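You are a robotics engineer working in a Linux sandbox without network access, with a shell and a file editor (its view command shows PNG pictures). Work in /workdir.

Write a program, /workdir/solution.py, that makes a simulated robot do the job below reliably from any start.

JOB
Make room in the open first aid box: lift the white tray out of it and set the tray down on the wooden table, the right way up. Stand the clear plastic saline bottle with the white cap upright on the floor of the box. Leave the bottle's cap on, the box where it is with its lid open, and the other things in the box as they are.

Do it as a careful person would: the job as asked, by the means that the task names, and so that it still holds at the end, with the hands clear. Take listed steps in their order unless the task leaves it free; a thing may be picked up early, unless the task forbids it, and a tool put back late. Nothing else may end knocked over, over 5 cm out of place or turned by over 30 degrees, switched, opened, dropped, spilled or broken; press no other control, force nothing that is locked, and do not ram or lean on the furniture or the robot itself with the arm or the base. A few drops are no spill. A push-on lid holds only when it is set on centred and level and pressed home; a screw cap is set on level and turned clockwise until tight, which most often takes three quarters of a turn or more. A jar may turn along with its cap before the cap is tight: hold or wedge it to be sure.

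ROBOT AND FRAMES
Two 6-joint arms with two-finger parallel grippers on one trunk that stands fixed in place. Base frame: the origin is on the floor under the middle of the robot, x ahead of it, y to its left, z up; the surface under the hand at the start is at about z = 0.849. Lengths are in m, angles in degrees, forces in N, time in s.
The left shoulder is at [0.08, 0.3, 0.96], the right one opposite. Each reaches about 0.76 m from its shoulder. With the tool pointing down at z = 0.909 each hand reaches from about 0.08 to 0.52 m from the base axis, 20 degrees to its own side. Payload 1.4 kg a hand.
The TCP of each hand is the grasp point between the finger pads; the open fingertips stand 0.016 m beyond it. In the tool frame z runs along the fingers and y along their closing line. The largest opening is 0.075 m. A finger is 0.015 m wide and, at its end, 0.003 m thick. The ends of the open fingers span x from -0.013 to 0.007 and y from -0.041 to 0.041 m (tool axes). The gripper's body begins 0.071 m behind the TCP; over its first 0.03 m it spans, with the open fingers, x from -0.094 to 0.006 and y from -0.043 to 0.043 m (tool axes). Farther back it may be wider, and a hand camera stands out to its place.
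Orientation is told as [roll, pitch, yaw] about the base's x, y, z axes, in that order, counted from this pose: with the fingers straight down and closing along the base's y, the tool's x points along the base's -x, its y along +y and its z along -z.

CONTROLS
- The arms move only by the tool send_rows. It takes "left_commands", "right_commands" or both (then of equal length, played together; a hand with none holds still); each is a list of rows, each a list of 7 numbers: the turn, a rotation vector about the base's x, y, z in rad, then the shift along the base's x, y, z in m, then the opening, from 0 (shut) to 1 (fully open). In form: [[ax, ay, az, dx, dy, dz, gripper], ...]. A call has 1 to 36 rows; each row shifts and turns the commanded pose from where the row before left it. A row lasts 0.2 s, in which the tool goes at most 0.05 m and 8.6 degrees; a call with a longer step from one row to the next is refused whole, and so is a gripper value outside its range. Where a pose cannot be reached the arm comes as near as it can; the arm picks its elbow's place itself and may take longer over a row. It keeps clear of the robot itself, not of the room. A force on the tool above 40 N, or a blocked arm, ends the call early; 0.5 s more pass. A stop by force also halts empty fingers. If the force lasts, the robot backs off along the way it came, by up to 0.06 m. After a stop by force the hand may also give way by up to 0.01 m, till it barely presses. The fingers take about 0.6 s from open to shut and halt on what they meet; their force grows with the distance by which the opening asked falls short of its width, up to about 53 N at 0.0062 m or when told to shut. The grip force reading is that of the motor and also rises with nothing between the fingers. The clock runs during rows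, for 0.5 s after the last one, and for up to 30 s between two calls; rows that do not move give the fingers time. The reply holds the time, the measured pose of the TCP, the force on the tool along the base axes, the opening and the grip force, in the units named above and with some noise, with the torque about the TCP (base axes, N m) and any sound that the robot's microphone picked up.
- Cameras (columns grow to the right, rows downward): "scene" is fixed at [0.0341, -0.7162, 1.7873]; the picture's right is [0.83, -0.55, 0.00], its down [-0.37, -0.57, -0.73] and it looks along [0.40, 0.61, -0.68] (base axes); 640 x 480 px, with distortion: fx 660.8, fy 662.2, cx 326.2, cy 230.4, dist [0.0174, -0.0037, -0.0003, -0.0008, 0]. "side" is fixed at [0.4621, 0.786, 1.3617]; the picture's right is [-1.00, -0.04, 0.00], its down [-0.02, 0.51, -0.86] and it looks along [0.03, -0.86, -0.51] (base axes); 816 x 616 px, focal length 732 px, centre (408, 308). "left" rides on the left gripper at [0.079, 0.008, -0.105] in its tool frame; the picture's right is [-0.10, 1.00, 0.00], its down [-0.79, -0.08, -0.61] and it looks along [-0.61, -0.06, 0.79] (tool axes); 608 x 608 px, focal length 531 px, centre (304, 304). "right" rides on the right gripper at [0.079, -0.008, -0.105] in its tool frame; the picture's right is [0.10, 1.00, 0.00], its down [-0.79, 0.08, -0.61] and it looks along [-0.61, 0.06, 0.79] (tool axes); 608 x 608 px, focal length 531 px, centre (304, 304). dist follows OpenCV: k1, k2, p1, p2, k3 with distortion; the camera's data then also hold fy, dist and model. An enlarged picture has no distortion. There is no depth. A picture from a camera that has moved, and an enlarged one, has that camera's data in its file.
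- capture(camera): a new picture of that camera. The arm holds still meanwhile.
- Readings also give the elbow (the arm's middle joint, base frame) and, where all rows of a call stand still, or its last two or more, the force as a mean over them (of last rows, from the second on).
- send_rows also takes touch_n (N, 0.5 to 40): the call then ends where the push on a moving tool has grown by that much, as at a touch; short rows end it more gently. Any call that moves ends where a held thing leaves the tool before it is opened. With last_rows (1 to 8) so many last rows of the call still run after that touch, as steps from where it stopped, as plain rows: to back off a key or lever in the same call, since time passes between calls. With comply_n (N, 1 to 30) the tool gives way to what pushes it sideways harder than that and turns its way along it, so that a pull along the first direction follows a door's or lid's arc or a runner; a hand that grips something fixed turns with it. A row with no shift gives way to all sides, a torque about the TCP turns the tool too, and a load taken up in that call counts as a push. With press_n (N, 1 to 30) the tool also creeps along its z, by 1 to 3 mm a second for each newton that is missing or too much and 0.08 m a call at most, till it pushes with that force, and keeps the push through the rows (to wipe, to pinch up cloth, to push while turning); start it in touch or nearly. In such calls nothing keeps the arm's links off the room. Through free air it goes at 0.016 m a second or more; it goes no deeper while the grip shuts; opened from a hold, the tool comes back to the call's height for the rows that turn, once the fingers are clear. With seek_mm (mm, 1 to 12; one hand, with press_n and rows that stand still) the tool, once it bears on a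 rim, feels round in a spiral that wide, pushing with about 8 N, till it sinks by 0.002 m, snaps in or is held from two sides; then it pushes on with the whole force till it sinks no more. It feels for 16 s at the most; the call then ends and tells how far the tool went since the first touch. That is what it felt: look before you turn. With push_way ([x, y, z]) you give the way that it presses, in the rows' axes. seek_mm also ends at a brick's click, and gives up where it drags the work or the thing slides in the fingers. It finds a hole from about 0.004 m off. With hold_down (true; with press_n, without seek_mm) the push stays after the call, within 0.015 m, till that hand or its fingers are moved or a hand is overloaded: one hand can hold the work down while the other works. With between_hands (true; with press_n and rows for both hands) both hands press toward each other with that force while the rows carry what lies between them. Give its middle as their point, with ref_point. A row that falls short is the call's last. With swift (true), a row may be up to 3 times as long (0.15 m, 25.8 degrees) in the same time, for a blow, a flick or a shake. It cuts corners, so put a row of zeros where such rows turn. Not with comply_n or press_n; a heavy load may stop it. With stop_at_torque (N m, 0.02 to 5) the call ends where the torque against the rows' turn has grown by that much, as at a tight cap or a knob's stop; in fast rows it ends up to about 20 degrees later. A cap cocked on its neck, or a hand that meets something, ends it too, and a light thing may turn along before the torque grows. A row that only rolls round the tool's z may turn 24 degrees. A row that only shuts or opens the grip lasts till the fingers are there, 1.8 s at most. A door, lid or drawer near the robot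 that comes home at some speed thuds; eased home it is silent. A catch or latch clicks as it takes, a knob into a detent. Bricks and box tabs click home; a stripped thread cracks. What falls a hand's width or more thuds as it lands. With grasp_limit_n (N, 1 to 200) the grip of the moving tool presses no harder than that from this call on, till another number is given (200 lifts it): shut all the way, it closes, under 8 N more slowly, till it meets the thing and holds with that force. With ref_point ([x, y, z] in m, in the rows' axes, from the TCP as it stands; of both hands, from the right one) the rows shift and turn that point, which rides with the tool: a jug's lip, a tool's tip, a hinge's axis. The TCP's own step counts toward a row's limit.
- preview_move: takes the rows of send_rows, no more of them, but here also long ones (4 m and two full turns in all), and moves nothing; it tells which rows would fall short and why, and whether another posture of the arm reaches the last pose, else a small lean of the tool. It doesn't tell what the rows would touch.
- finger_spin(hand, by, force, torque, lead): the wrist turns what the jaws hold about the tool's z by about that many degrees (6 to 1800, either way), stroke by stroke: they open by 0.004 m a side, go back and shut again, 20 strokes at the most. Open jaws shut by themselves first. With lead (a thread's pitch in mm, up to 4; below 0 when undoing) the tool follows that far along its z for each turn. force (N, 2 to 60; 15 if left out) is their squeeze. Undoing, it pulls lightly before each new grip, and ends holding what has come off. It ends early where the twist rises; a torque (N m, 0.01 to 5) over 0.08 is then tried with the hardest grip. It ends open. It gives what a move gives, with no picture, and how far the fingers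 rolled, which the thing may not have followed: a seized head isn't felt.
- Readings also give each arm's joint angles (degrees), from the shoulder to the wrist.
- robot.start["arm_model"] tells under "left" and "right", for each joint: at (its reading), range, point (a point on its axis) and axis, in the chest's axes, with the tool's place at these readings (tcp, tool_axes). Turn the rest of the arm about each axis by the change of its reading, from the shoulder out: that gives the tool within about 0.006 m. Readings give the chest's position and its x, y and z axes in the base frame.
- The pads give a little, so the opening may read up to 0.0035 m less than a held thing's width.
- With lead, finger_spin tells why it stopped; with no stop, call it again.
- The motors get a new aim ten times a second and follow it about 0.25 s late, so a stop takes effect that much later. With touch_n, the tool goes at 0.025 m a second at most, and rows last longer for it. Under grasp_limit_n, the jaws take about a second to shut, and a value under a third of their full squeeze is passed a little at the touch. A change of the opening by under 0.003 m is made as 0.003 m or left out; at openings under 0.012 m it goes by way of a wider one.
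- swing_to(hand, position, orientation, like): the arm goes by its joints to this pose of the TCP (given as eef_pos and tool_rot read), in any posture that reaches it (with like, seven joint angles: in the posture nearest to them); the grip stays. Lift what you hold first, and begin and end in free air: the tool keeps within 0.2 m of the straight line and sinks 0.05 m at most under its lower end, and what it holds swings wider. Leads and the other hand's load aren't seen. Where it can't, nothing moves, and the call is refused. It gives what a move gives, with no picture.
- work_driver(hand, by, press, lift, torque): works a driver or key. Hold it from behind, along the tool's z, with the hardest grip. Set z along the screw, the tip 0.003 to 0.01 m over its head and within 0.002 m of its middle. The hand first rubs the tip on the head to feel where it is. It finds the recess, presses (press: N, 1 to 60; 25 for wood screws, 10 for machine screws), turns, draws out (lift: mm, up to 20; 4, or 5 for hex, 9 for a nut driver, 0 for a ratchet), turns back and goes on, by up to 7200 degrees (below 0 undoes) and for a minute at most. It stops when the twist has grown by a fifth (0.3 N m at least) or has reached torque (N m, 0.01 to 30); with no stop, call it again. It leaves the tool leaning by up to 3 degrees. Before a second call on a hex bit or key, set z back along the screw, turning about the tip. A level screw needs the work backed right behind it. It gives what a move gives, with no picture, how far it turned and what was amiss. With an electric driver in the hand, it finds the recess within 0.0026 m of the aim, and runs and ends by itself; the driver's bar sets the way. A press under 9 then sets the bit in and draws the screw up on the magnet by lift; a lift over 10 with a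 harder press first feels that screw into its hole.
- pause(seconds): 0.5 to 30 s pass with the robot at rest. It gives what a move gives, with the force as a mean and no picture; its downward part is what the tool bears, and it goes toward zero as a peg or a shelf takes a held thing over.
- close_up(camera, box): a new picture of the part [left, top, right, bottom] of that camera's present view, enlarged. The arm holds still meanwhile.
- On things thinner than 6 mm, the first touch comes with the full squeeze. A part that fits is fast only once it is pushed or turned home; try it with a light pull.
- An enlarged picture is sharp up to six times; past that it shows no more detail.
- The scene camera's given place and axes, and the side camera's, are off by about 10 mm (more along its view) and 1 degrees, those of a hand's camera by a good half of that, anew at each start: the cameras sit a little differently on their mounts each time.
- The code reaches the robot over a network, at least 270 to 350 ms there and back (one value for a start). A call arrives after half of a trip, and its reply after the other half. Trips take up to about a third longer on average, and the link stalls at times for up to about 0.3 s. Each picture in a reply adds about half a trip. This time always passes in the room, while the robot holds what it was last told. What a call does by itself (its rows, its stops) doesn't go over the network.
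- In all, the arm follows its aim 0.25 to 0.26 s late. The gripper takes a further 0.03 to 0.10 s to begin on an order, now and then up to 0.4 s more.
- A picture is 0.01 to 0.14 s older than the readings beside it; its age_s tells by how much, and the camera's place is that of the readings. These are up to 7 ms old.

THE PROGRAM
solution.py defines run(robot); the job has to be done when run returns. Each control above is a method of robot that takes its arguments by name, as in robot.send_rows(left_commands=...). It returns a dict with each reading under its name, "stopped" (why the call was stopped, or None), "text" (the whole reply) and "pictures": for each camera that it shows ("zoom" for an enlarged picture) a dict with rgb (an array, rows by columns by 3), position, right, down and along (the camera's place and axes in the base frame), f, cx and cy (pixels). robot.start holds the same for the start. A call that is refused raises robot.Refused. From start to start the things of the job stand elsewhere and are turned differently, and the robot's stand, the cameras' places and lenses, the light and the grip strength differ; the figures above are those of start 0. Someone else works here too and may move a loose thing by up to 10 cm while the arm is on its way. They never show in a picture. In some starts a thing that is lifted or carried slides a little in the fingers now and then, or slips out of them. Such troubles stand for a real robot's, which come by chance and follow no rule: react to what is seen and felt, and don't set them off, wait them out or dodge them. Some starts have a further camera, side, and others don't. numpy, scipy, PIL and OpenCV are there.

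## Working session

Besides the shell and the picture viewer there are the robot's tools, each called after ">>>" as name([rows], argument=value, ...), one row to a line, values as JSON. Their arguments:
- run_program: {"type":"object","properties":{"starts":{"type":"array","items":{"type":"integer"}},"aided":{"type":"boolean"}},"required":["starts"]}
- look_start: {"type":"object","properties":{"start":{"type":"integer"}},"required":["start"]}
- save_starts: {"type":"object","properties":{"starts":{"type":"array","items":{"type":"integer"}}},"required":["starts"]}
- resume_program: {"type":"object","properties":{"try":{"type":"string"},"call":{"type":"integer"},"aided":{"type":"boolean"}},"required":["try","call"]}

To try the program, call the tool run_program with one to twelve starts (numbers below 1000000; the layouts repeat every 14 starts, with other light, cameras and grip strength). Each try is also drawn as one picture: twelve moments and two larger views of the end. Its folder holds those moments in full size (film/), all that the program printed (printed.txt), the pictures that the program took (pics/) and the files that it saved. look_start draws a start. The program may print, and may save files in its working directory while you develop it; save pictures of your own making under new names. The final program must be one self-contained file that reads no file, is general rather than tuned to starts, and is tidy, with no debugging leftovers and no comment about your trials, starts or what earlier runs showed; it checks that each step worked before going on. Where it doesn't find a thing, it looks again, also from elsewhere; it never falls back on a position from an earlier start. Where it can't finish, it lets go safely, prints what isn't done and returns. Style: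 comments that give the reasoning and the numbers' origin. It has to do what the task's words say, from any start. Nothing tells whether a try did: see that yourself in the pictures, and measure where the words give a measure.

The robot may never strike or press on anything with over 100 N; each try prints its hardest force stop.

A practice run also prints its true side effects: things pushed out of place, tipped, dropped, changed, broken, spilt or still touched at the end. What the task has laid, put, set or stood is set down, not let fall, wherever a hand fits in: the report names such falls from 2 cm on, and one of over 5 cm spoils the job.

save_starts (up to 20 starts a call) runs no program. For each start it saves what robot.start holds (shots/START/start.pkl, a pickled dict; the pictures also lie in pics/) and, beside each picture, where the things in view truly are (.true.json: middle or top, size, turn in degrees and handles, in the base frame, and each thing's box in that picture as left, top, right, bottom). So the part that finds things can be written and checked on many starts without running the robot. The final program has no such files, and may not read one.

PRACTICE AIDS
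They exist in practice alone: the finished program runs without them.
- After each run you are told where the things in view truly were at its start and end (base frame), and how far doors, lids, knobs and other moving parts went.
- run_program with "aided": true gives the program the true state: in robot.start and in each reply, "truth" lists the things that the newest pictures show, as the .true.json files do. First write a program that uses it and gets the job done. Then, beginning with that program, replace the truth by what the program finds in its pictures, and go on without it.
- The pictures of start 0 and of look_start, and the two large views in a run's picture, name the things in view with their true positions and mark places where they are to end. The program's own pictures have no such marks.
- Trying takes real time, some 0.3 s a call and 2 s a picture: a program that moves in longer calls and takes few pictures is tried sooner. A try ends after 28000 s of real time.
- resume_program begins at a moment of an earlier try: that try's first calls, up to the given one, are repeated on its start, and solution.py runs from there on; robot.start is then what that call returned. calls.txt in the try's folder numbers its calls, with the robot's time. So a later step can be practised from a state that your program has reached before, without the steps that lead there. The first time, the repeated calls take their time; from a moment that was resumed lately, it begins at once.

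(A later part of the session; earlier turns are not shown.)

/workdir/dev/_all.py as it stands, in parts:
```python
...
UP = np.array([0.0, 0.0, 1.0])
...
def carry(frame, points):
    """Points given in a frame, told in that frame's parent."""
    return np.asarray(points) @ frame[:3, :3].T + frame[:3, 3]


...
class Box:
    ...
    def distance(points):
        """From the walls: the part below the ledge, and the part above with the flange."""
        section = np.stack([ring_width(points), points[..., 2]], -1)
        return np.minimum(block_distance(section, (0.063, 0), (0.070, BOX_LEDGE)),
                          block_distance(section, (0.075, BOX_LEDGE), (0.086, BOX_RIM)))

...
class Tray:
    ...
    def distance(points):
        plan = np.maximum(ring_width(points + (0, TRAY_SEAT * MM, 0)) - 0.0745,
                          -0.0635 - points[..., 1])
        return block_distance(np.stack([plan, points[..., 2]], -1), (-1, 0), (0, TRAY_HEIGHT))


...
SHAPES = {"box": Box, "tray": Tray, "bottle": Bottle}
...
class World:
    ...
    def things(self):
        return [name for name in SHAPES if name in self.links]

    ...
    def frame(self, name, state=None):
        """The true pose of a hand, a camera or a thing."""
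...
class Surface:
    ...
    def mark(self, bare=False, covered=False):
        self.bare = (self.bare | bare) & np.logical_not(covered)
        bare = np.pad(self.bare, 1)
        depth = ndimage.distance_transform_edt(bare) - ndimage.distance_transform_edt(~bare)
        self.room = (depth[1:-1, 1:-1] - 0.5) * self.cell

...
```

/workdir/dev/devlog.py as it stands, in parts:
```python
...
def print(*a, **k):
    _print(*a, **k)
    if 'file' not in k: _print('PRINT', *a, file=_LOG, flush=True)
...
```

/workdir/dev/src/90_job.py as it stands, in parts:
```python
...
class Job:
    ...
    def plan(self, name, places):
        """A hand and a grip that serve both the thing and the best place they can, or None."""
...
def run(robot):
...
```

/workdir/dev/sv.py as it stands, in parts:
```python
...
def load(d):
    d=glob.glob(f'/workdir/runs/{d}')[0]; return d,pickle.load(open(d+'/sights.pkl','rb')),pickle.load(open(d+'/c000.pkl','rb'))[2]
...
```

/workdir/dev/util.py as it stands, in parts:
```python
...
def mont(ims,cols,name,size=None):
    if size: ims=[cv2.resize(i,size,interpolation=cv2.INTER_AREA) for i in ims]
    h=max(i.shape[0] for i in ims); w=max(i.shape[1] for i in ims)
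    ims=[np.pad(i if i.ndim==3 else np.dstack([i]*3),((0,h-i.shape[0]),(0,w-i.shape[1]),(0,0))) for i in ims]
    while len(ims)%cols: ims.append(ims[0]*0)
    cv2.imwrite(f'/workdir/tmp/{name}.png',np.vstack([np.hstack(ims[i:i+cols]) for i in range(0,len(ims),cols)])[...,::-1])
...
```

```bash
cd /workdir/dev; cat src/80_eyes.py src/90_job.py; cat lib.py sv.py; ls /workdir/runs /workdir/runs/008_start7 | head -60
```

```text
# ----------------------------------------------------------------------------
# Looking for things and for room.
# ----------------------------------------------------------------------------

class Eyes:
    def __init__(self, world, space, body):
        self.world, self.space, self.body = world, space, body

    def look(self, camera, name):
        """A new sight of a known thing; the box, if in view, steadies the camera first."""
        picture = self.body.picture(camera, name)
        if name != "box" and camera in HANDS:
            self.world.sight(picture, "box")
        return self.world.sight(picture, name)

    def view(self, target, distance=0.33, eye=UP):
        """A picture of a place from the nearer hand that can take it, or None."""
        for hand in sorted(HANDS, key=lambda hand: norm(self.world.arms[hand].base - target)):
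            if not self.world.load(hand):
                if not self.world.load(other_hand(hand)):
                    self.body.park(other_hand(hand))
                joints = self.space.viewpoint(hand, target, distance, eye)
                if joints is not None:
                    self.body.travel(hand, joints)
                    picture = self.body.picture(hand)
                    if "box" in self.world.things():
                        self.world.sight(picture, "box")
                    return picture
        return None

    def locate(self, name):
        """Bring a thing's pose up to date, from as many views as it takes."""
        world = self.world
        if name in world.things():
            if any([self.look(camera, name) for camera in self.body.fixed_cameras]):
                return
            picture = self.view(carry(world.frame(name), SHAPES[name].MIDDLE), 0.28, (-1, 0, 1.5))
            if picture and world.sight(picture, name):
                return
            world.forget(name)
        for camera in self.body.fixed_cameras:
            if self.search(self.body.picture(camera, "box" if name == "tray" else None), name):
                if any([self.look(camera, name) for camera in self.body.fixed_cameras]):
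                    return
                world.forget(name)
        for y in (-0.15, 0.1, 0.35, -0.4):
            picture = self.view(np.array([0.5, y, TABLE_Z + 0.05]), 0.42, (-1, 0, 1.3))
            if picture and self.search(picture.halved(), name) and world.sight(picture, name):
                return
            world.forget(name)
        raise Trouble(f"the {name} is nowhere to be seen")

    def search(self, picture, name):
        """Find a thing in one picture, wherever it may stand."""
        world = self.world
        if name == "tray":
            seats = [pose(turn("z", yaw)) @ pose(at=(0, y * MM, BOX_LEDGE))
                     for yaw in (0, 180) for y in np.linspace(-TRAY_SEAT, TRAY_SEAT, 11)]
            if world.adopt(picture, name, "box", [world.frame("box") @ seat for seat in seats]):
                return True
        # The box's lid opens away from the robot.
        yaws = {"box": range(-60, 61, 6), "tray": range(0, 360, 8), "bottle": [0]}[name]
        guesses = world.guesses(picture, name, [pose(turn("z", yaw)) for yaw in yaws],
                                self.space.LOW, self.space.HIGH)
        return world.adopt(picture, name, "table", guesses)

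    def survey_table(self):
        """Look down on the box and past both its ends. This also calibrates the arm."""
        world, views = self.world, []
        for place in ((0, 0.03, 0.1), (-0.03, 0.2, 0), (-0.07, -0.2, 0)):
            picture = self.view(carry(world.frame("box"), place), 0.36 - place[2])
            if picture:
                views.append((picture,
                              inv(world.frame("box")) @ world.frame(f"{picture.camera} camera")))
        # Later sights still shift the whole estimate, so the views are tied to the box.
        for picture, camera in views:
            self.space.map_table(picture, world.frame("box") @ camera)
        self.glance_at_table()

    def glance_at_table(self):
        for camera in self.body.fixed_cameras:
            self.space.map_table(self.body.picture(camera), self.world.frame(f"{camera} camera"))

    def survey_floor(self):
        """Look down into both ends of the box."""
        self.space.floor.mark(covered=True)
        for y in (0.075, -0.075):
            picture = self.view(carry(self.world.frame("box"), (0, y, 0)), 0.33)
            if picture:
                self.space.map_floor(picture)


# ----------------------------------------------------------------------------
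# The job.
# ----------------------------------------------------------------------------

# A pose in a parent's frame, and the height from which to come straight down on it.
Place = namedtuple("Place", "parent frame hover")


class Job:
    HOVER = 0.06  # lifts the tray clear of the rim, and a load clear of the clutter
    OVER_ALL = BOTTLE_HEIGHT + 0.015
    # The fingers' opening round a thing: the tray's narrow compartment is 35 mm wide.
    OPEN = {"tray": 0.028, "bottle": FULL_GAP}
    SQUEEZE = 22  # N: ten times the full bottle's weight, and far from the 53 N at hand

    def __init__(self, robot):
        self.world = World(robot.start)
        self.space = Space(self.world)
        self.body = Body(robot, self.world, self.space)
        self.eyes = Eyes(self.world, self.space, self.body)
        self.places = []  # where the thing in the hand is to go, best first
        for hand in HANDS:
            self.world.sight_fingers(Picture(hand, robot.start["pictures"][hand]))

    # -- choosing grips and places

    def grips(self, hand, name):
        """Poses of a thing in the tool's frame, the most upright hand first."""
        if name == "tray":
            # Pinch the cross divider beside the lengthwise one, the tips 4 mm off the floor.
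            return [inv(pose(tool_axes(yaw, lean), (x * MM, DIVIDER_Y, 23.5 * MM)))
                    for lean in range(20, 49, 4) for yaw, xs in ((0, (-30, -42)), (180, (30, 42)))
                    for x in xs]
        # Only the cap stands out of the box. A leaning pad reaches less far down, so the
        # TCP goes lower then.
        toward = inv(self.world.frame(name))[:3, :3] @ (self.world.frame(name)[:3, 3]
                                                         - self.world.arms[hand].base)
        return [inv(pose(tool_axes(heading(toward) + yaw, lean),
                         UP * np.interp(lean, (30, 60), (0.133, 0.129))))
                for yaw in (0, 20, -20, 40, -40) for lean in range(25, 76, 5)]

    def can_descend(self, hand, name, tool, hover, play=0):
        """Whether the tool can come straight down on a pose, also if it leans play degrees less."""
        arm = self.world.arms[hand]
        top = shifted(tool, UP * hover)
        if arm.joints(top, 3) is None or arm.joints(top @ pose(turn("y", play)), 1) is None:
            return False
        path = [arm.joints(shifted(tool, UP * z), 3) for z in np.linspace(0, hover, 5)]
        return (all(joints is not None for joints in path)
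                and self.space.clearance(hand, path, self.OPEN[name], but=[name]) > 7 * MM)

    def first_served(self, hand, name, grip, places, play=0):
        """The first of the places on which the hand can set a thing that it holds so."""
        for place in places:
            goal, yaws = self.world.frame(place.parent) @ place.frame, [0]
            if name == "bottle":  # it is round, so the hand may come from where it likes
                natural = (heading(goal[:3, 3] - self.world.arms[hand].base)
                           - heading((goal @ inv(grip))[:3, 1]) + 90)
                yaws = natural + np.array([0, 20, -20])
            for about in (pose(turn("z", yaw)) for yaw in yaws):
                if self.can_descend(hand, name, goal @ about @ inv(grip), place.hover, play):
                    return place._replace(frame=place.frame @ about)
        return None

    def plan(self, name, places):
        """A hand and a grip that serve both the thing and the best place they can, or None."""
        frame = self.world.frame(name)
        options = [(hand, grip) for hand in HANDS for grip in self.grips(hand, name)
                   if self.can_descend(hand, name, frame @ inv(grip), self.HOVER, 3)]
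        for play in (8, 0):  # if possible, keep reach to spare for a slide in the fingers
            for place, (hand, grip) in product(places, options):
                if self.first_served(hand, name, grip, [place], play):
                    return hand, grip, place
        return None

    def table_places(self, name, near, but=(), reserved=None):
        """Places on the bare table, the roomiest and nearest first."""
        surface, table = self.space.table, self.world.frame("table")
        points = carry(table, surface.points)
        room = surface.room.ravel()
        for z in (0.02, 0.11):  # the box is widest at its rim
            room = np.minimum(room, self.space.things_distance(points + UP * z, (name, *but)))
        if reserved is not None:
            room = np.minimum(room, Tray.distance(carry(inv(reserved), surface.points)))
        room = room.reshape(surface.room.shape).astype(np.float32)
        within = np.min([norm(points - arm.base, axis=1) for arm in self.world.arms.values()], 0)
        cost = (0.03 * norm(points - near, axis=1) + (within > 0.7)).reshape(room.shape)
        ticks = np.arange(-20, 21) * surface.cell
        patch = np.stack(np.meshgrid(ticks, ticks, 0.01, indexing="ij"), -1)[:, :, 0]
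        ranked = []
        for yaw in range(-180, 180, 10) if name == "tray" else [0]:
            footprint = SHAPES[name].distance(patch @ turn("z", yaw)) < MM
            spare = cv2.erode(room, footprint.astype(np.uint8))
            merit = np.minimum(spare, 0.035) - cost - abs(yaw) * 0.05 * MM
            best = (merit == ndimage.maximum_filter(merit, 3)) | (np.indices(merit.shape) % 5 == 0).all(0)
            for cell in np.flatnonzero(best & (spare > 0.01) & (cost < 1)):
                hover = self.HOVER if spare.flat[cell] > self.space.MARGIN else self.OVER_ALL
                ranked.append((merit.flat[cell],
                               Place("table", pose(turn("z", yaw), surface.points[cell]), hover)))
        return [place for _, place in sorted(ranked, key=lambda entry: -entry[0])]

    def floor_places(self):
        """Places for the bottle on the box's bare floor, the roomiest first."""
        floor = self.space.floor
        room = ndimage.gaussian_filter(floor.room, 2).ravel()
        return [Place("box", pose(at=floor.points[cell]), BOX_RIM + 0.022)
                for cell in np.argsort(-room)[:40] if floor.room.flat[cell] > BOTTLE_RADIUS]

    # -- handling

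    def pick(self, hand, name, grip):
        world, body = self.world, self.body

        def tool(above):
            return shifted(world.frame(name) @ inv(grip), UP * above)

        body.fingers(hand, self.OPEN[name])
        body.travel(hand, body.posture(hand, tool(self.HOVER)))
        # Look before every stage: the thing may have been moved meanwhile.
        for above, below in ((self.HOVER, 0.03), (0.03, 0), (0, 0)):
            before = world.frame(name)[:3, 3]
            seen = self.eyes.look(hand, name)
            if seen is False or norm(world.frame(name)[:3, 3] - before) > 0.008 + above / 4:
                raise Trouble(f"the {name} is not where it was")
            body.move(hand, tool(above), within=3 * MM + above / 20)
            body.move(hand, tool(below), within=2.5 * MM + below / 20)
        gap = body.fingers(hand, 0, grasp_limit_n=self.SQUEEZE)
        if abs(gap - (2 * CAP_RADIUS if name == "bottle" else 0)) > 6 * MM:
            raise Trouble(f"the fingers missed the {name}")
        away = np.zeros(3)
        if name == "tray" and world.links[name][0] == "box":  # off the box's end wall
            away = -6 * MM * world.frame(name)[:3, 1]
        world.take(hand, name)
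        body.move(hand, shifted(world.frame(hand), UP * self.HOVER + away), pace=0.005)
        self.check_load(hand, name)

    def check_load(self, hand, name):
        """See how the thing sits in the fingers now."""
        sights = [self.eyes.look(camera, name) for camera in (hand, *self.body.fixed_cameras)]
        if not any(sights):
            raise Trouble(f"the {name} is not seen in the fingers")

    def put_down(self, hand, name):
        world, body = self.world, self.body
        place = self.first_served(hand, name, world.grip(name), self.places)
        if place is None:
            raise Trouble(f"no place for the {name} is within reach")

        def tool(above):
            return shifted(world.frame(place.parent) @ place.frame @ inv(world.grip(name)), UP * above)

        body.travel(hand, body.posture(hand, tool(place.hover)))
        heights = [place.hover, *(z for z in (0.085, 0.04, 0.012) if z < place.hover - 0.03)]
        for above, below in zip(heights, heights[1:] + [0.008]):
            self.check_load(hand, name)
            body.move(hand, tool(above), within=4 * MM)
            body.move(hand, tool(below), within=3.5 * MM, pace=0.006)
        for depth in (0.007, 0.013, 0.019):
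            rest = body.straight(hand, tool(-depth), 0.003, touching=True)
            if rest[5] < -0.005:
                break
        print("touch", depth, step_between(tool(0), world.frame(hand))[3:] / MM)
        self.check_load(hand, name)
        body.fingers(hand, self.OPEN[name] * 0.7)
        world.release(name, place.parent)
        body.move(hand, shifted(world.frame(hand), UP * self.HOVER))
        if not self.eyes.look(hand, name):
            raise Trouble(f"the {name} is not where it was set down")

    # -- the steps

    def tray_is_out(self):
        return self.world.links["tray"][0] == "table"

    def bottle_is_in(self):
        return self.world.links["bottle"][0] == "box"

    def step(self):
        """Do what comes next. True once nothing is left to do."""
        world = self.world
        for hand in HANDS:
            if world.load(hand):
                self.put_down(hand, world.load(hand))
                return False
        for hand in HANDS:
            self.body.park(hand)
        for name in SHAPES:
            self.eyes.locate(name)
        if not self.tray_is_out():
            self.eyes.survey_table()
            name, self.places = "tray", self.table_places("tray", world.frame("tray")[:3, 3])
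        elif not self.bottle_is_in():
            self.eyes.survey_floor()
            name, self.places = "bottle", self.floor_places()
        else:
            return True
        plan = self.plan(name, self.places)
        if plan is None:
            raise Trouble(f"no way to move the {name}")
        self.pick(plan[0], name, plan[1])
        return False

    def recover(self):
        world, body = self.world, self.body
        for hand, arm in world.arms.items():
            name = world.load(hand)
            if norm(world.joints(hand) - body.PARK) > 8:
                for camera in (hand, *body.fixed_cameras):
                    body.picture(camera)
            if name and arm.read_gap(world.reading) < (0.02 if name == "bottle" else 0.5 * MM):
                world.forget(name)
            if not world.load(hand) and body.gap[hand] == 0:
                body.fingers(hand, arm.read_gap(world.reading) + 0.02)
            if norm(world.joints(hand) - body.PARK) > 8:
                body.move(hand, shifted(world.frame(hand), UP * 0.03))


def run(robot):
    job = Job(robot)
    for hand in HANDS:
        job.body.withdraw(hand)
    troubles = 0
    while troubles < 3:
        try:
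            if job.step():
                print("done")
                return
        except Trouble as trouble:
            print(trouble)
            troubles += 1
            job.recover()
import glob,pickle,time,sys
_src=''.join(open(f).read() for f in sorted(glob.glob('/workdir/dev/src/*.py')))
open('/workdir/dev/_all.py','w').write(_src)
from _all import *
import _all
from util import calls,mont,tget,shot,tool_of,cam_of
from m1 import boxT
def show(pic,T,E,k=1,gamma=.7,im=None,col=(255,0,0)):
    if im is None: im=cv2.resize((255*(pic.rgb/255.)**gamma).astype(np.uint8),None,fx=k,fy=k,interpolation=cv2.INTER_CUBIC)
    for u in pic.project(carry(T,E[:,:3])):
        if np.abs(u).max()<3000: cv2.circle(im,tuple(int(x) for x in np.round(((u+.5)*k-.5)*16)),14,col,-1,cv2.LINE_AA,4)
    return im
# sv.py run ids... : draw sights (before = blue, after = red)
from lib import *
def load(d):
    d=glob.glob(f'/workdir/runs/{d}')[0]; return d,pickle.load(open(d+'/sights.pkl','rb')),pickle.load(open(d+'/c000.pkl','rb'))[2]
def world_at(st,snap):
    w=World(st); w.slots=dict(snap['slots']); w.links=dict(snap['links']); w.state=snap['state'].copy(); w.covariance=snap['covariance'].copy(); w.reading=snap['reading']; return w
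def pic_of(d,n):
    name,kw,r=pickle.load(open(f'{d}/c{n:03d}.pkl','rb')); return Picture(kw['camera'],list(r['pictures'].values())[0])
if __name__=='__main__':
    d,S,st=load(sys.argv[1]); ims=[]
    for i in sys.argv[2:]:
        if i[0]=='c': ims.append(pic_of(d,int(i[1:])).rgb); continue
        n,cam,name,r,b,a,q=S[int(i)]; pic=pic_of(d,n); im=None
        for snap,col in ((b,(0,80,255)),(a,(255,0,0))):
            w=world_at(st,snap); F=inv(w.frame(cam+' camera'))@w.frame(name); E=SHAPES[name].edges(inv(F)[:3,3]); E=E[w.in_sight(pic,carry(w.frame(name),E[:,:3]),name)]
            im=show(pic,F,E,im=im,col=col,gamma=.9)
        cv2.putText(im,f'{i} {cam} {name} {r} {q or 0:.2f}',(5,20),0,.6,(0,255,0),2); ims.append(im)
    mont(ims,min(3,len(ims)) if len(ims)!=4 else 2,'a')
/workdir/runs:
002_start5
003_start0
003_start5
005_start0
006_start0
007_start0
007_start1
007_start5
008_start1
008_start2
008_start3
008_start5
008_start6
008_start7

/workdir/runs/008_start7:
c000.pkl
c001.pkl
c002.pkl
c003.pkl
c004.pkl
c005.pkl
c006.pkl
c007.pkl
c008.pkl
c009.pkl
c010.pkl
c011.pkl
c012.pkl
c013.pkl
c014.pkl
c015.pkl
c016.pkl
c017.pkl
c018.pkl
c019.pkl
c020.pkl
c021.pkl
c022.pkl
c023.pkl
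c024.pkl
c025.pkl
c026.pkl
c027.pkl
c028.pkl
c029.pkl
c030.pkl
c031.pkl
c032.pkl
c033.pkl
c034.pkl
c035.pkl
c036.pkl
c037.pkl
c038.pkl
c039.pkl
c040.pkl
c041.pkl
c042.pkl
```

```bash
cd /workdir/runs/008_start7; ls | grep -v pkl; grep -n "PLAN" log.txt | cut -c1-220; awk '/PLAN bottle/{f=1} f' log.txt | cut -c1-230
```

```text
calls.txt
film
film.png
log.txt
pics
printed.txt
solution.py
59:PLAN tray places=745 ('left', 36, 'table', array([440., 300.,   0.]), 0, 0.06) 0.0s errors [-0.7  0.2  0.2  1.5 -0.5  2.1] [-0.5  0.2  0.3  1.9  0.6  0.3]
173:PLAN bottle places=40 ('right', 75, 'box', array([ 2., 74.,  3.]), 0, 0.145) 1.4s errors [-0.2  0.1 -0.2  2.4 -0.   2.4] [-0.2  0.4  0.1  2.6  0.1  1.2]
PLAN bottle places=40 ('right', 75, 'box', array([ 2., 74.,  3.]), 0, 0.145) 1.4s errors [-0.2  0.1 -0.2  2.4 -0.   2.4] [-0.2  0.4  0.1  2.6  0.1  1.2]
[78] send_rows fingers<pick<step<run right n=4 t=181.8 F=[-3.2, -5.0, -3.3] gap=0.075 gf=0.1 
   route [0. 0.] [0. 0.] 0.0s
[79] send_rows travel right n=32 t=189.0 F=[1.8, 1.0, 1.3] gap=0.075 gf=0.0 
     miss [-0.6 -0.1 -0.2 -0.6 -1.6  0.3] q [ 11. -36. 146.  -5.  90.  -0.] lead [-0.2 -0.5  1.  -1.2 -0.2  0.4] at [ 390.4 -233.8 1042.2]
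[80] capture look<pick right
   sight#44 right box@table None q=-1.00 rel [ 0. -0.  0.  0.  0.  0.] now [518.9  72.6 851.8] yaw -6.0 tilt 0.2 0.0s
   sight#45 right bottle@table True q=0.51 rel [-0.5 -0.1  0.3 -2.8 -2.1  1.4] now [ 386.8 -232.3  853.7] yaw 0.1 tilt 0.3 0.4s
[81] send_rows straight right n=6 t=192.0 F=[-0.6, -0.8, 3.3] gap=0.075 gf=0.0 
     miss [ 0.3 -0.1 -0.   0.3 -1.1 -0.3] q [ 11. -35. 152. -12.  90.   0.] lead [ 0.2  0.1  0.8 -0.8  0.2  0.3] at [ 387.7 -233.5 1012.4]
[82] capture look<pick right
   sight#46 right box@table None q=-1.00 rel [ 0. -0.  0. -0.  0.  0.] now [517.4  71.3 852.5] yaw -6.3 tilt 0.2 0.0s
   sight#47 right bottle@table True q=0.61 rel [-0.2 -0.   0.3 -1.4  0.  -0.8] now [ 385.9 -232.2  853.8] yaw 0.2 tilt 0.3 0.4s
[83] send_rows straight right n=6 t=195.0 F=[-0.4, -1.6, 2.7] gap=0.075 gf=0.0 
     miss [-0.   0.6  0.2 -0.9  2.1 -2.5] q [ 12. -32. 158. -20.  90.   0.] lead [ 0.1  0.3  0.8 -1.2  0.1 -0.1] at [ 385.6 -230.   980.4]
[84] send_rows straight right n=3 t=196.4 F=[0.0, 0.5, 1.6] gap=0.075 gf=0.0 
     miss [-0.2 -0.1  0.2  0.1  0.5 -1.4] q [ 12. -32. 158. -21.  90.  -0.] lead [-0.4 -0.1  0.5 -0.5 -0.  -0.1] at [ 386.6 -231.6  981.4]
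[85] capture look<pick right
   sight#48 right box@table True q=0.26 rel [ 0.5 -0.6 -1.1  9.1 -2.6  6.8] now [516.8  70.9 852.5] yaw -6.4 tilt 0.2 0.4s
   sight#49 right bottle@table True q=0.52 rel [-0.1 -0.1  0.3  0.1  0.4 -1. ] now [ 384.6 -231.   852. ] yaw 1.2 tilt 0.3 0.1s
[86] send_rows straight right n=3 t=198.9 F=[-0.4, 1.8, 2.9] gap=0.075 gf=0.1 
     miss [-0.  -0.  -0.2 -0.5 -0.2  0.1] q [ 12. -32. 159. -21.  89.  -0.] lead [-0.5 -0.2  0.4 -0.6 -0.3  0.1] at [ 384.6 -230.8  981.2]
[87] send_rows fingers<pick<step<run right n=4 t=202.9 F=[0.2, 0.1, -0.3] gap=0.0274 gf=20.0 
[88] send_rows straight right n=14 t=206.5 F=[0.8, 0.7, -3.9] gap=0.0274 gf=20.3 
     miss [ -0.4   2.3  -0.3  -3.6  -2.3 -11.8] q [ 11. -37. 147.  -3.  89.  -0.] lead [-0.3 -1.  -1.2 -1.2 -0.3  0.1] at [ 381.3 -233.6 1030.3]
[89] send_rows straight right n=5 t=208.4 F=[-0.3, -0.8, -3.8] gap=0.0283 gf=0.1 
     miss [ 0.1 -0.3  0.1  0.   0.2  2.7] q [ 11. -37. 146.  -4.  89.  -0.] lead [ 0.  -0.8 -0.9 -2.4 -0.   0. ] at [ 384.9 -231.1 1044.9]
[90] capture look<check_load right
   sight#50 right box@table None q=-1.00 rel [ 0. -0. -0.  0. -0.  0.] now [516.8  70.9 852.1] yaw -6.4 tilt 0.2 0.0s
   sight#51 right bottle@right False q=0.14 rel [ 0. -0.  0.  0.  0.  0.] now [ 385.2 -230.5  914.8] yaw 1.3 tilt 0.0 0.4s
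[91] close_up look<check_load scene
   sight#52 scene bottle@right False q=0.07 rel [-0.  0. -0. -0.  0.  0.] now [ 385.2 -230.5  914.8] yaw 1.3 tilt 0.0 0.4s
[92] close_up look<check_load side
   sight#53 side bottle@right False q=0.12 rel [-0. -0. -0.  0.  0.  0.] now [ 385.2 -230.5  914.8] yaw 1.3 tilt 0.0 0.6s
PRINT the bottle is not seen in the fingers
[93] capture recover<run right
[94] capture recover<run scene
[95] capture recover<run side
[96] send_rows straight right n=6 t=213.8 F=[2.3, -0.5, -1.1] gap=0.0007 gf=0.1 STOP stopped in row 1 (right hand): the held thing left the tool; the commanded pose is now the measured one
PRINT ^^^^^^^^
  File "solution.py", line 1042, in straight
    self.trace(hand, [self.posture(hand, stepped(start, step * part))
    ~~~~~~~~~~^^^^^^^^^^^^^^^^^^^^^^^^^^^^^^^^^^^^^^^^^^^^^^^^^^^^^^^
                      for part in np.linspace(0, 1, 9)], pace, touching)
                      ^^^^^^^^^^^^^^^^^^^^^^^^^^^^^^^^^^^^^^^^^^^^^^^^^^
  File "solution.py", line 1459, in play
    def g(*a, **k): return f(old, *a, **k)
                           ~^^^^^^^^^^^^^^
  File "solution.py", line 1464, in _trace
    r = old(s, hand, postures, pace, *aa, **k); a = s.world.arms[hand]
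  File "solution.py", line 1034, in trace
    self.play(hand, aims + aims[-1:])
    ~~~~~~~~~^^^^^^^^^^^^^^^^^^^^^^^^
  File "solution.py", line 1013, in play
    raise Trouble(reply["stopped"])
<run_path>.Trouble: stopped in row 1 (right hand): the held thing left the tool; the commanded pose is now the measured one

PRINT calls 97 real 220s cpu 34s
```

```bash
cd /workdir/dev; export OMP_NUM_THREADS=1 OPENBLAS_NUM_THREADS=1; python3 sv.py 008_start7 c85 c90 c91 c92 c93 c94; python3 - <<E
import pickle
for n in (88,89,90,96):
    print(pickle.load(open(f'/workdir/runs/008_start7/c{n:03d}.pkl','rb'))[2]['text'][:900]);print()
E
```

```text
time: 206.5
left_eef_pos: [0.2664, 0.3028, 1.1041]
left_tool_rot: [3.3, -57.9, -4.4]
left_wrist_force: [0.4, -1.1, 1.9]
left_moment: [0.02, 0.02, 0.0]
left_finger_gap: 0.02
left_gripper_force: 0.0
left_joint angles: [-1.3, -50.4, 0.0, 120.3, 52.1, 88.4, -3.1]
left_elbow: [-0.123, 0.296, 1.128]
right_eef_pos: [0.3871, -0.2342, 1.0445]
right_tool_rot: [-4.9, -76.3, 17.0]
right_wrist_force: [0.8, 0.7, -3.9]
right_moment: [0.02, -0.11, 0.02]
right_finger_gap: 0.0274
right_gripper_force: 20.3
right_joint angles: [11.2, -37.4, 0.0, 147.0, -5.9, 89.2, -1.4]
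right_elbow: [-0.0779, -0.327, 1.1698]
right joints allow a turn about the tool's z of: [120.0, -110.0]
chest position: [0.0, 0.0001, 0.96]
chest axes: [[1.0, 0.0, 0.0], [0.0, 1.0, 0.0], [0.0, 0.0, 1.0]]

time: 208.4
left_eef_pos: [0.2664, 0.3028, 1.1041]
left_tool_rot: [3.3, -57.9, -4.4]
left_wrist_force: [0.3, -0.6, 2.4]
left_moment: [0.02, 0.11, -0.01]
left_finger_gap: 0.02
left_gripper_force: 0.0
left_joint angles: [-1.3, -50.4, 0.0, 120.3, 52.1, 88.4, -3.1]
left_elbow: [-0.123, 0.296, 1.128]
right_eef_pos: [0.39, -0.232, 1.0592]
right_tool_rot: [-6.4, -78.8, 18.8]
right_wrist_force: [-0.3, -0.8, -3.8]
right_moment: [-0.05, 0.13, 0.0]
right_finger_gap: 0.0283
right_gripper_force: 0.1
right_joint angles: [11.4, -37.8, 0.0, 146.1, -7.2, 89.0, -1.4]
right_elbow: [-0.0789, -0.3281, 1.1691]
right joints allow a turn about the tool's z of: [120.0, -110.0]
chest position: [0.0, 0.0001, 0.96]
chest axes: [[1.0, 0.0, 0.0], [0.0, 1.0, 0.0], [0.0, 0.0, 1.0]]

taken

time: 213.8
left_eef_pos: [0.2664, 0.3028, 1.1041]
left_tool_rot: [3.3, -57.9, -4.4]
left_wrist_force: [0.7, -0.9, 2.6]
left_moment: [0.03, 0.06, 0.02]
left_finger_gap: 0.02
left_gripper_force: 0.1
left_joint angles: [-1.3, -50.4, 0.0, 120.3, 52.1, 88.4, -3.1]
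left_elbow: [-0.123, 0.296, 1.128]
right_eef_pos: [0.3939, -0.2315, 1.0766]
right_tool_rot: [-9.0, -82.1, 21.4]
right_wrist_force: [2.3, -0.5, -1.1]
right_moment: [-0.03, 0.0, -0.03]
right_finger_gap: 0.0007
right_gripper_force: 0.1
right_joint angles: [11.3, -38.2, 0.0, 145.3, -9.3, 89.1, -1.4]
right_elbow: [-0.0801, -0.3281, 1.1677]
right joints allow a turn about the tool's z of: [120.0, -110.0]
chest position: [0.0, 0.0001, 0.96]
chest axes: [[1.0, 0.0, 0.0], [0.0, 1.0, 0.0], [0.0, 0.0, 1.0]]
stopped in row 1 (right hand): the held thing left the tool; the commanded pose is now the measured one
```

View /workdir/tmp/a.png

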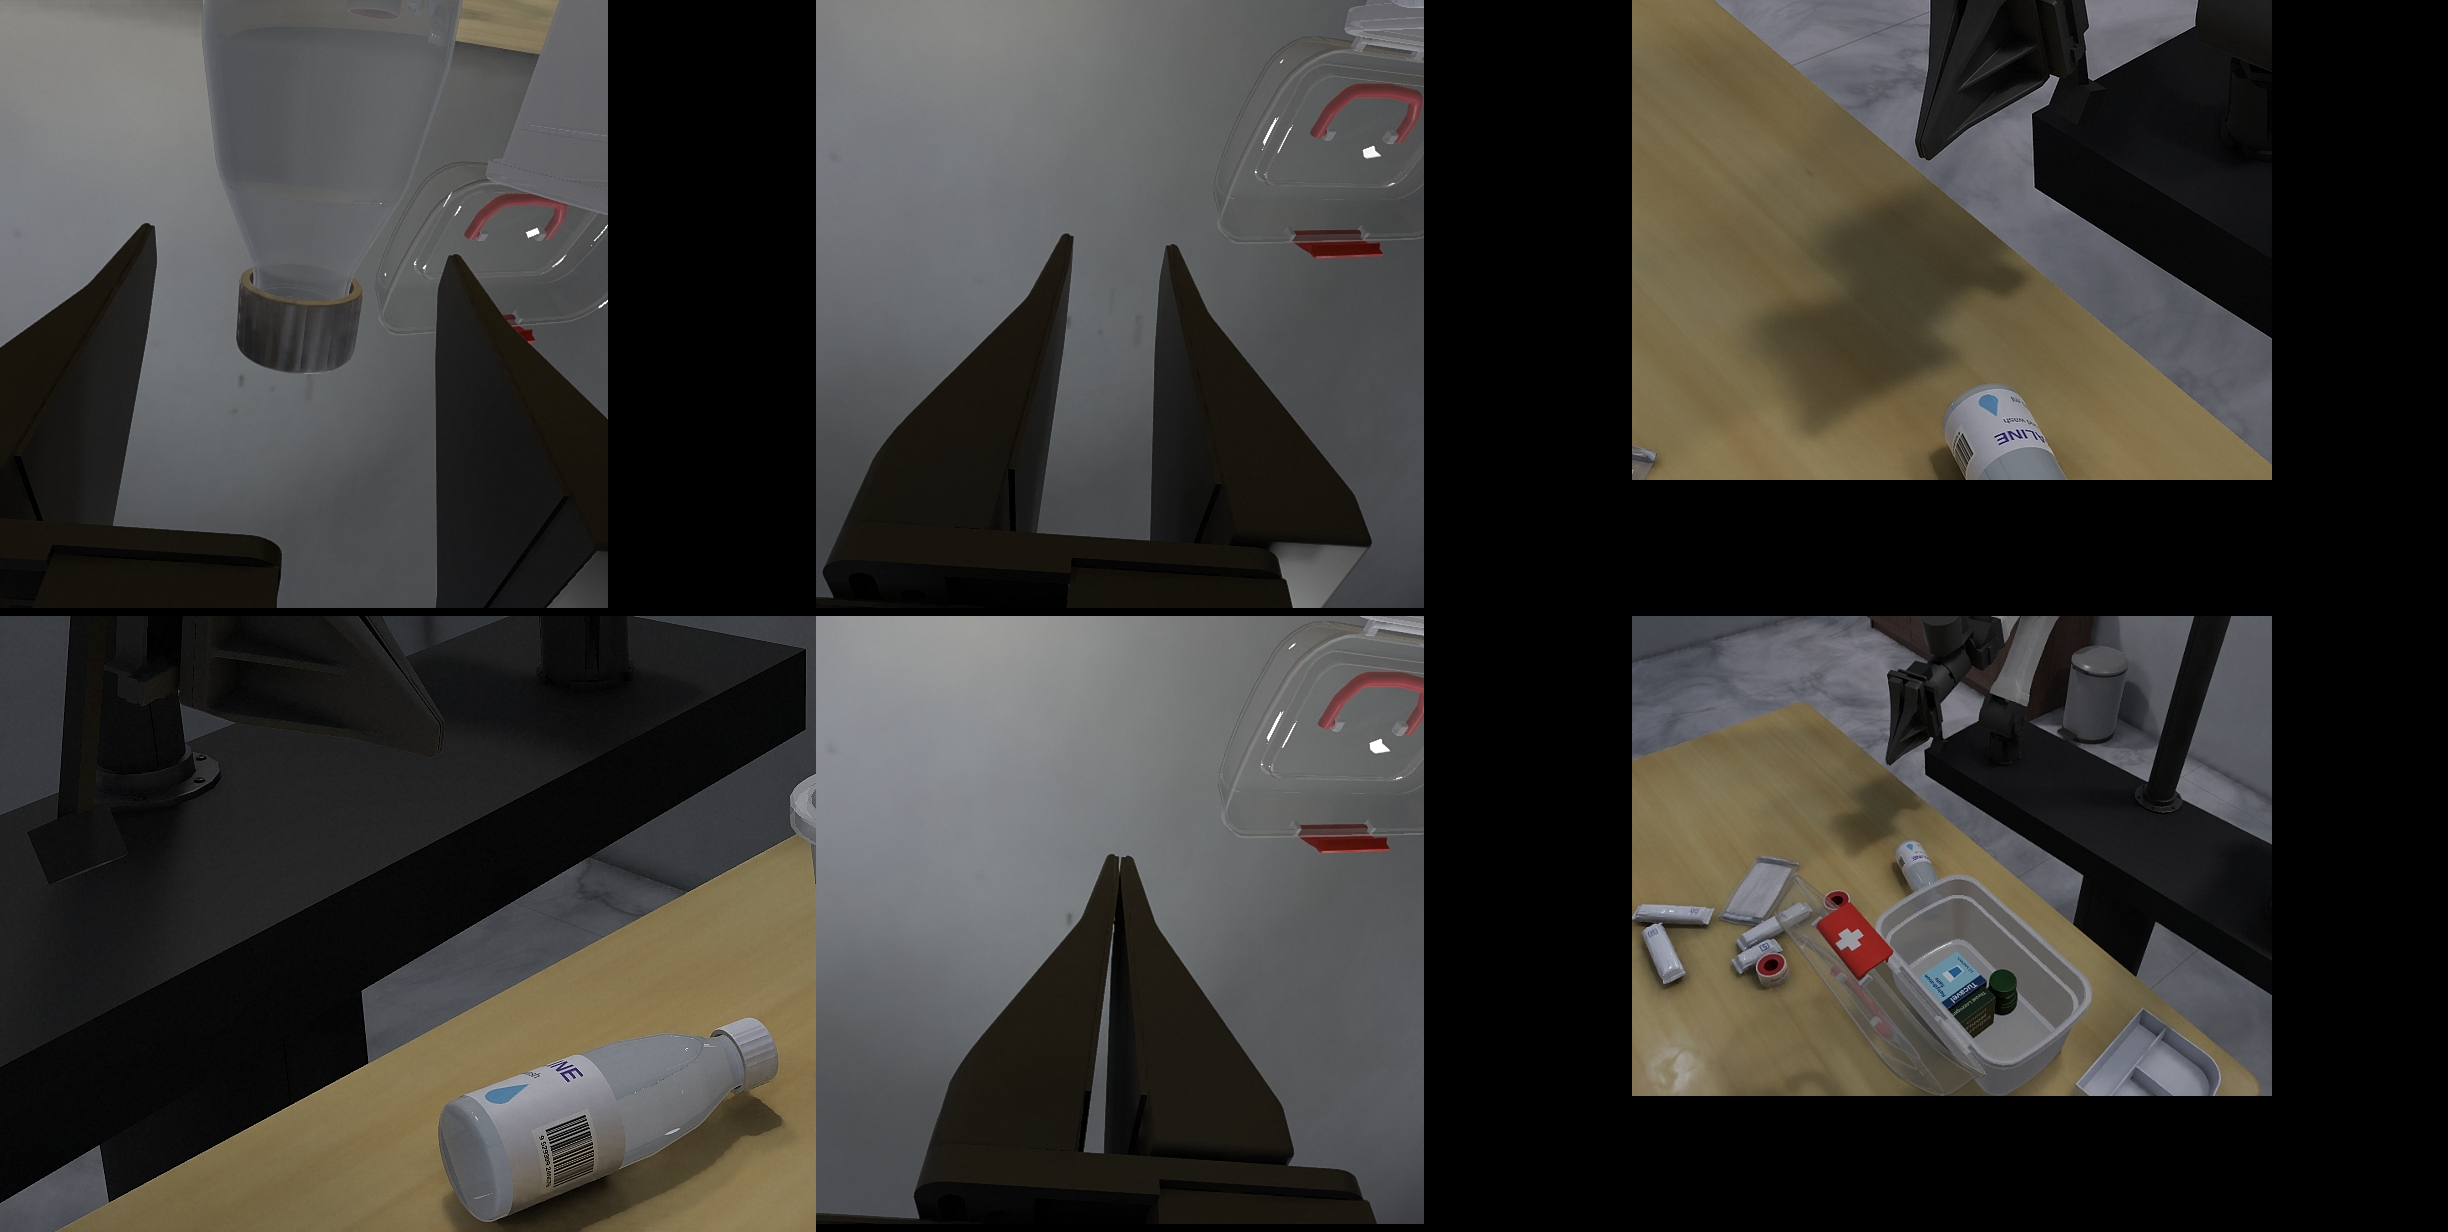

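```bash
cd /workdir/runs; grep -B12 -A3 "PRINT the bottle is not where" 008_start1/log.txt | cut -c1-200; echo; grep -B5 "PRINT something" 008_start6/log.txt | cut -c1-200; echo; grep -H PLAN 008_start*/log.txt | cut -c1-140;
```

```text
[122] close_up look<check_load scene
   sight#72 scene bottle@right True q=0.52 rel [-6.4 -4.3 -1.   6.8 -9.  -4. ] now [571.2  80.6 852.9] yaw -3.3 tilt 7.8 0.3s
[123] close_up look<check_load side
   sight#73 side bottle@right True q=0.50 rel [ 4.6  4.6 -3.  -5.1  7.2  9.4] now [565.9  89.  861.1] yaw -6.6 tilt 1.6 0.5s
[124] send_rows fingers<put_down<step<run right n=4 t=251.3 F=[-0.3, 0.4, -0.1] gap=0.0523 gf=0.1 
[125] send_rows straight right n=10 t=254.2 F=[0.1, 0.2, -2.7] gap=0.0523 gf=0.1 
     miss [ 2.1 -2.4 -0.2  4.2  1.3 17.2] q [ 44.  38.  66.  -0. 118.  10.] lead [-0.1 -1.  -0.5  0.8  0.3  0.1] at [ 573.6   92.2 1068.9]
[126] send_rows straight right n=5 t=256.0 F=[3.7, 3.5, 0.9] gap=0.0523 gf=0.1 
     miss [ 0.3 -0.3  0.  -0.9 -0.7  4.7] q [ 44.  38.  67.   2. 118.  10.] lead [ 0.  -0.1 -0.2  0.8  0.2  0.2] at [ 568.5   90.3 1056.5]
[127] capture look<put_down right
   sight#74 right box@table None q=-1.00 rel [ 0. -0. -0.  0.  0. -0.] now [549.3  16.1 856.2] yaw -2.2 tilt 0.4 0.0s
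   sight#75 right bottle@box False q=0.20 rel [-0.  0. -0.  0.  0.  0.] now [570.2  92.7 858.7] yaw -6.6 tilt 0.4 0.4s
PRINT the bottle is not where it was set down
[128] capture recover<run right
[129] capture recover<run scene
[130] capture recover<run side

   sight#56 left box@table None q=-1.00 rel [-0. -0.  0. -0.  0.  0.] now [605.5  92.7 847.2] yaw 0.2 tilt 0.2 0.0s
   sight#57 left bottle@table True q=0.57 rel [-0.   0.  -0.1 -0.2 -0.7 -0.1] now [460.6 -67.9 846.8] yaw -0.5 tilt 0.2 0.5s
[91] send_rows fingers<pick<step<run left n=4 t=188.5 F=[-0.7, 0.8, 1.0] gap=0.0278 gf=19.3 
[92] send_rows straight left n=14 t=192.1 F=[-0.1, 0.2, -4.7] gap=0.0278 gf=19.5 
     miss [  2.5   2.8  -0.1  -4.    3.3 -22. ] q [43. 17. 97.  4. 91.  0.] lead [-0.  -1.5 -0.9 -1.7  0.3  0.1] at [ 456.   -62.8 1012. ]
PRINT something is in the left hand's way

008_start1/log.txt:PLAN tray places=1383 ('left', 36, 'table', array([550., 250.,   0.]), 0, 0.06) 0.0s errors [-1.1 -1.6 -0.9  0.7  0.1  0.
008_start1/log.txt:PLAN bottle places=40 ('right', 75, 'box', array([10., 74.,  3.]), 0, 0.145) 1.5s errors [-0.8 -1.3 -1.   0.9  0.6  1.4] 
008_start2/log.txt:PLAN tray places=519 None 1.1s errors [ 0.1 -1.  -0.3 -0.9 -0.8  1.7] [-0.3  0.4 -0.   0.7  0.3 -0.4]
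008_start2/log.txt:PLAN tray places=519 None 1.2s errors [ 0.1 -1.  -0.2 -1.1 -0.9  1.7] [-0.4  0.5 -0.1  0.8  0.3 -0.4]
008_start2/log.txt:PLAN tray places=518 None 1.2s errors [ 0.1 -1.  -0.1 -1.2 -0.9  1.6] [-0.4  0.6 -0.2  0.9  0.1 -0.3]
008_start3/log.txt:PLAN tray places=335 ('left', 44, 'table', array([ 415., -100.,    0.]), -90, 0.06) 0.1s errors [ 0.2 -0.1  0.1 -0.  -0.3
008_start5/log.txt:PLAN tray places=2495 ('left', 36, 'table', array([650., 265.,   0.]), -10, 0.06) 0.0s errors [ 0.1  0.4  0.1  0.8  1.1 -
008_start6/log.txt:PLAN tray places=169 ('left', 40, 'table', array([440.,  60.,   0.]), -90, 0.15650000000000003) 0.0s errors [-0.3  0.2  0
008_start6/log.txt:PLAN bottle places=40 ('left', 65, 'box', array([ 0., 72.,  3.]), 0, 0.145) 0.2s errors [-1.   0.3 -0.4  1.1 -3.1  0.2] [
008_start7/log.txt:PLAN tray places=745 ('left', 36, 'table', array([440., 300.,   0.]), 0, 0.06) 0.0s errors [-0.7  0.2  0.2  1.5 -0.5  2.1
008_start7/log.txt:PLAN bottle places=40 ('right', 75, 'box', array([ 2., 74.,  3.]), 0, 0.145) 1.4s errors [-0.2  0.1 -0.2  2.4 -0.   2.4] 
```

```bash
cd /workdir/dev; cat > pm.py <<'E'
# pm.py run... : draw the plan maps
from sv import *
def job_at(d,f):
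    st=pickle.load(open(d+'/c000.pkl','rb'))[2]
    class R: start=st
    j=Job(R); tb,fb,snap,plan=pickle.load(open(f,'rb')); w=j.world
    w.slots=dict(snap['slots']); w.links=dict(snap['links']); w.state=snap['state'].copy(); w.covariance=snap['covariance'].copy(); w.reading=snap['reading']
    j.space.table.mark(tb); j.space.floor.mark(fb); return j,plan
def draw(j,plan,name='tray'):
    s=j.space.table; P=carry(j.world.frame('table'),s.points); im=np.zeros((*s.bare.shape,3),np.uint8); im[s.bare]=(200,160,90)
    for n in j.world.things():
        for z in (0.02,0.11): im[(SHAPES[n].distance(carry(inv(j.world.frame(n)),P+UP*z))<0).reshape(s.bare.shape)]=(255,255,255) if n!='tray' else (150,150,255)
    if plan: im[(SHAPES[name].distance(carry(inv(j.world.frame(plan[2][0])@plan[2][1]),P+UP*0.02))<0).reshape(s.bare.shape)]=(0,255,0)
    return cv2.resize(im[::-1,::-1],None,fx=3,fy=3,interpolation=cv2.INTER_NEAREST)
if __name__=='__main__':
    ims=[]
    for r in sys.argv[1:]:
        d=glob.glob(f'/workdir/runs/{r}')[0]; f=sorted(glob.glob(d+'/plan*tray.pkl'))[0]; j,plan=job_at(d,f); im=draw(j,plan); cv2.putText(im,r,(5,20),0,.6,(0,255,0),2); ims.append(im)
    mont(ims,2,'a')
E
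export OMP_NUM_THREADS=1 OPENBLAS_NUM_THREADS=1; python3 pm.py 008_start{1,2,3,5,6,7}
```

```text
(no output)
```

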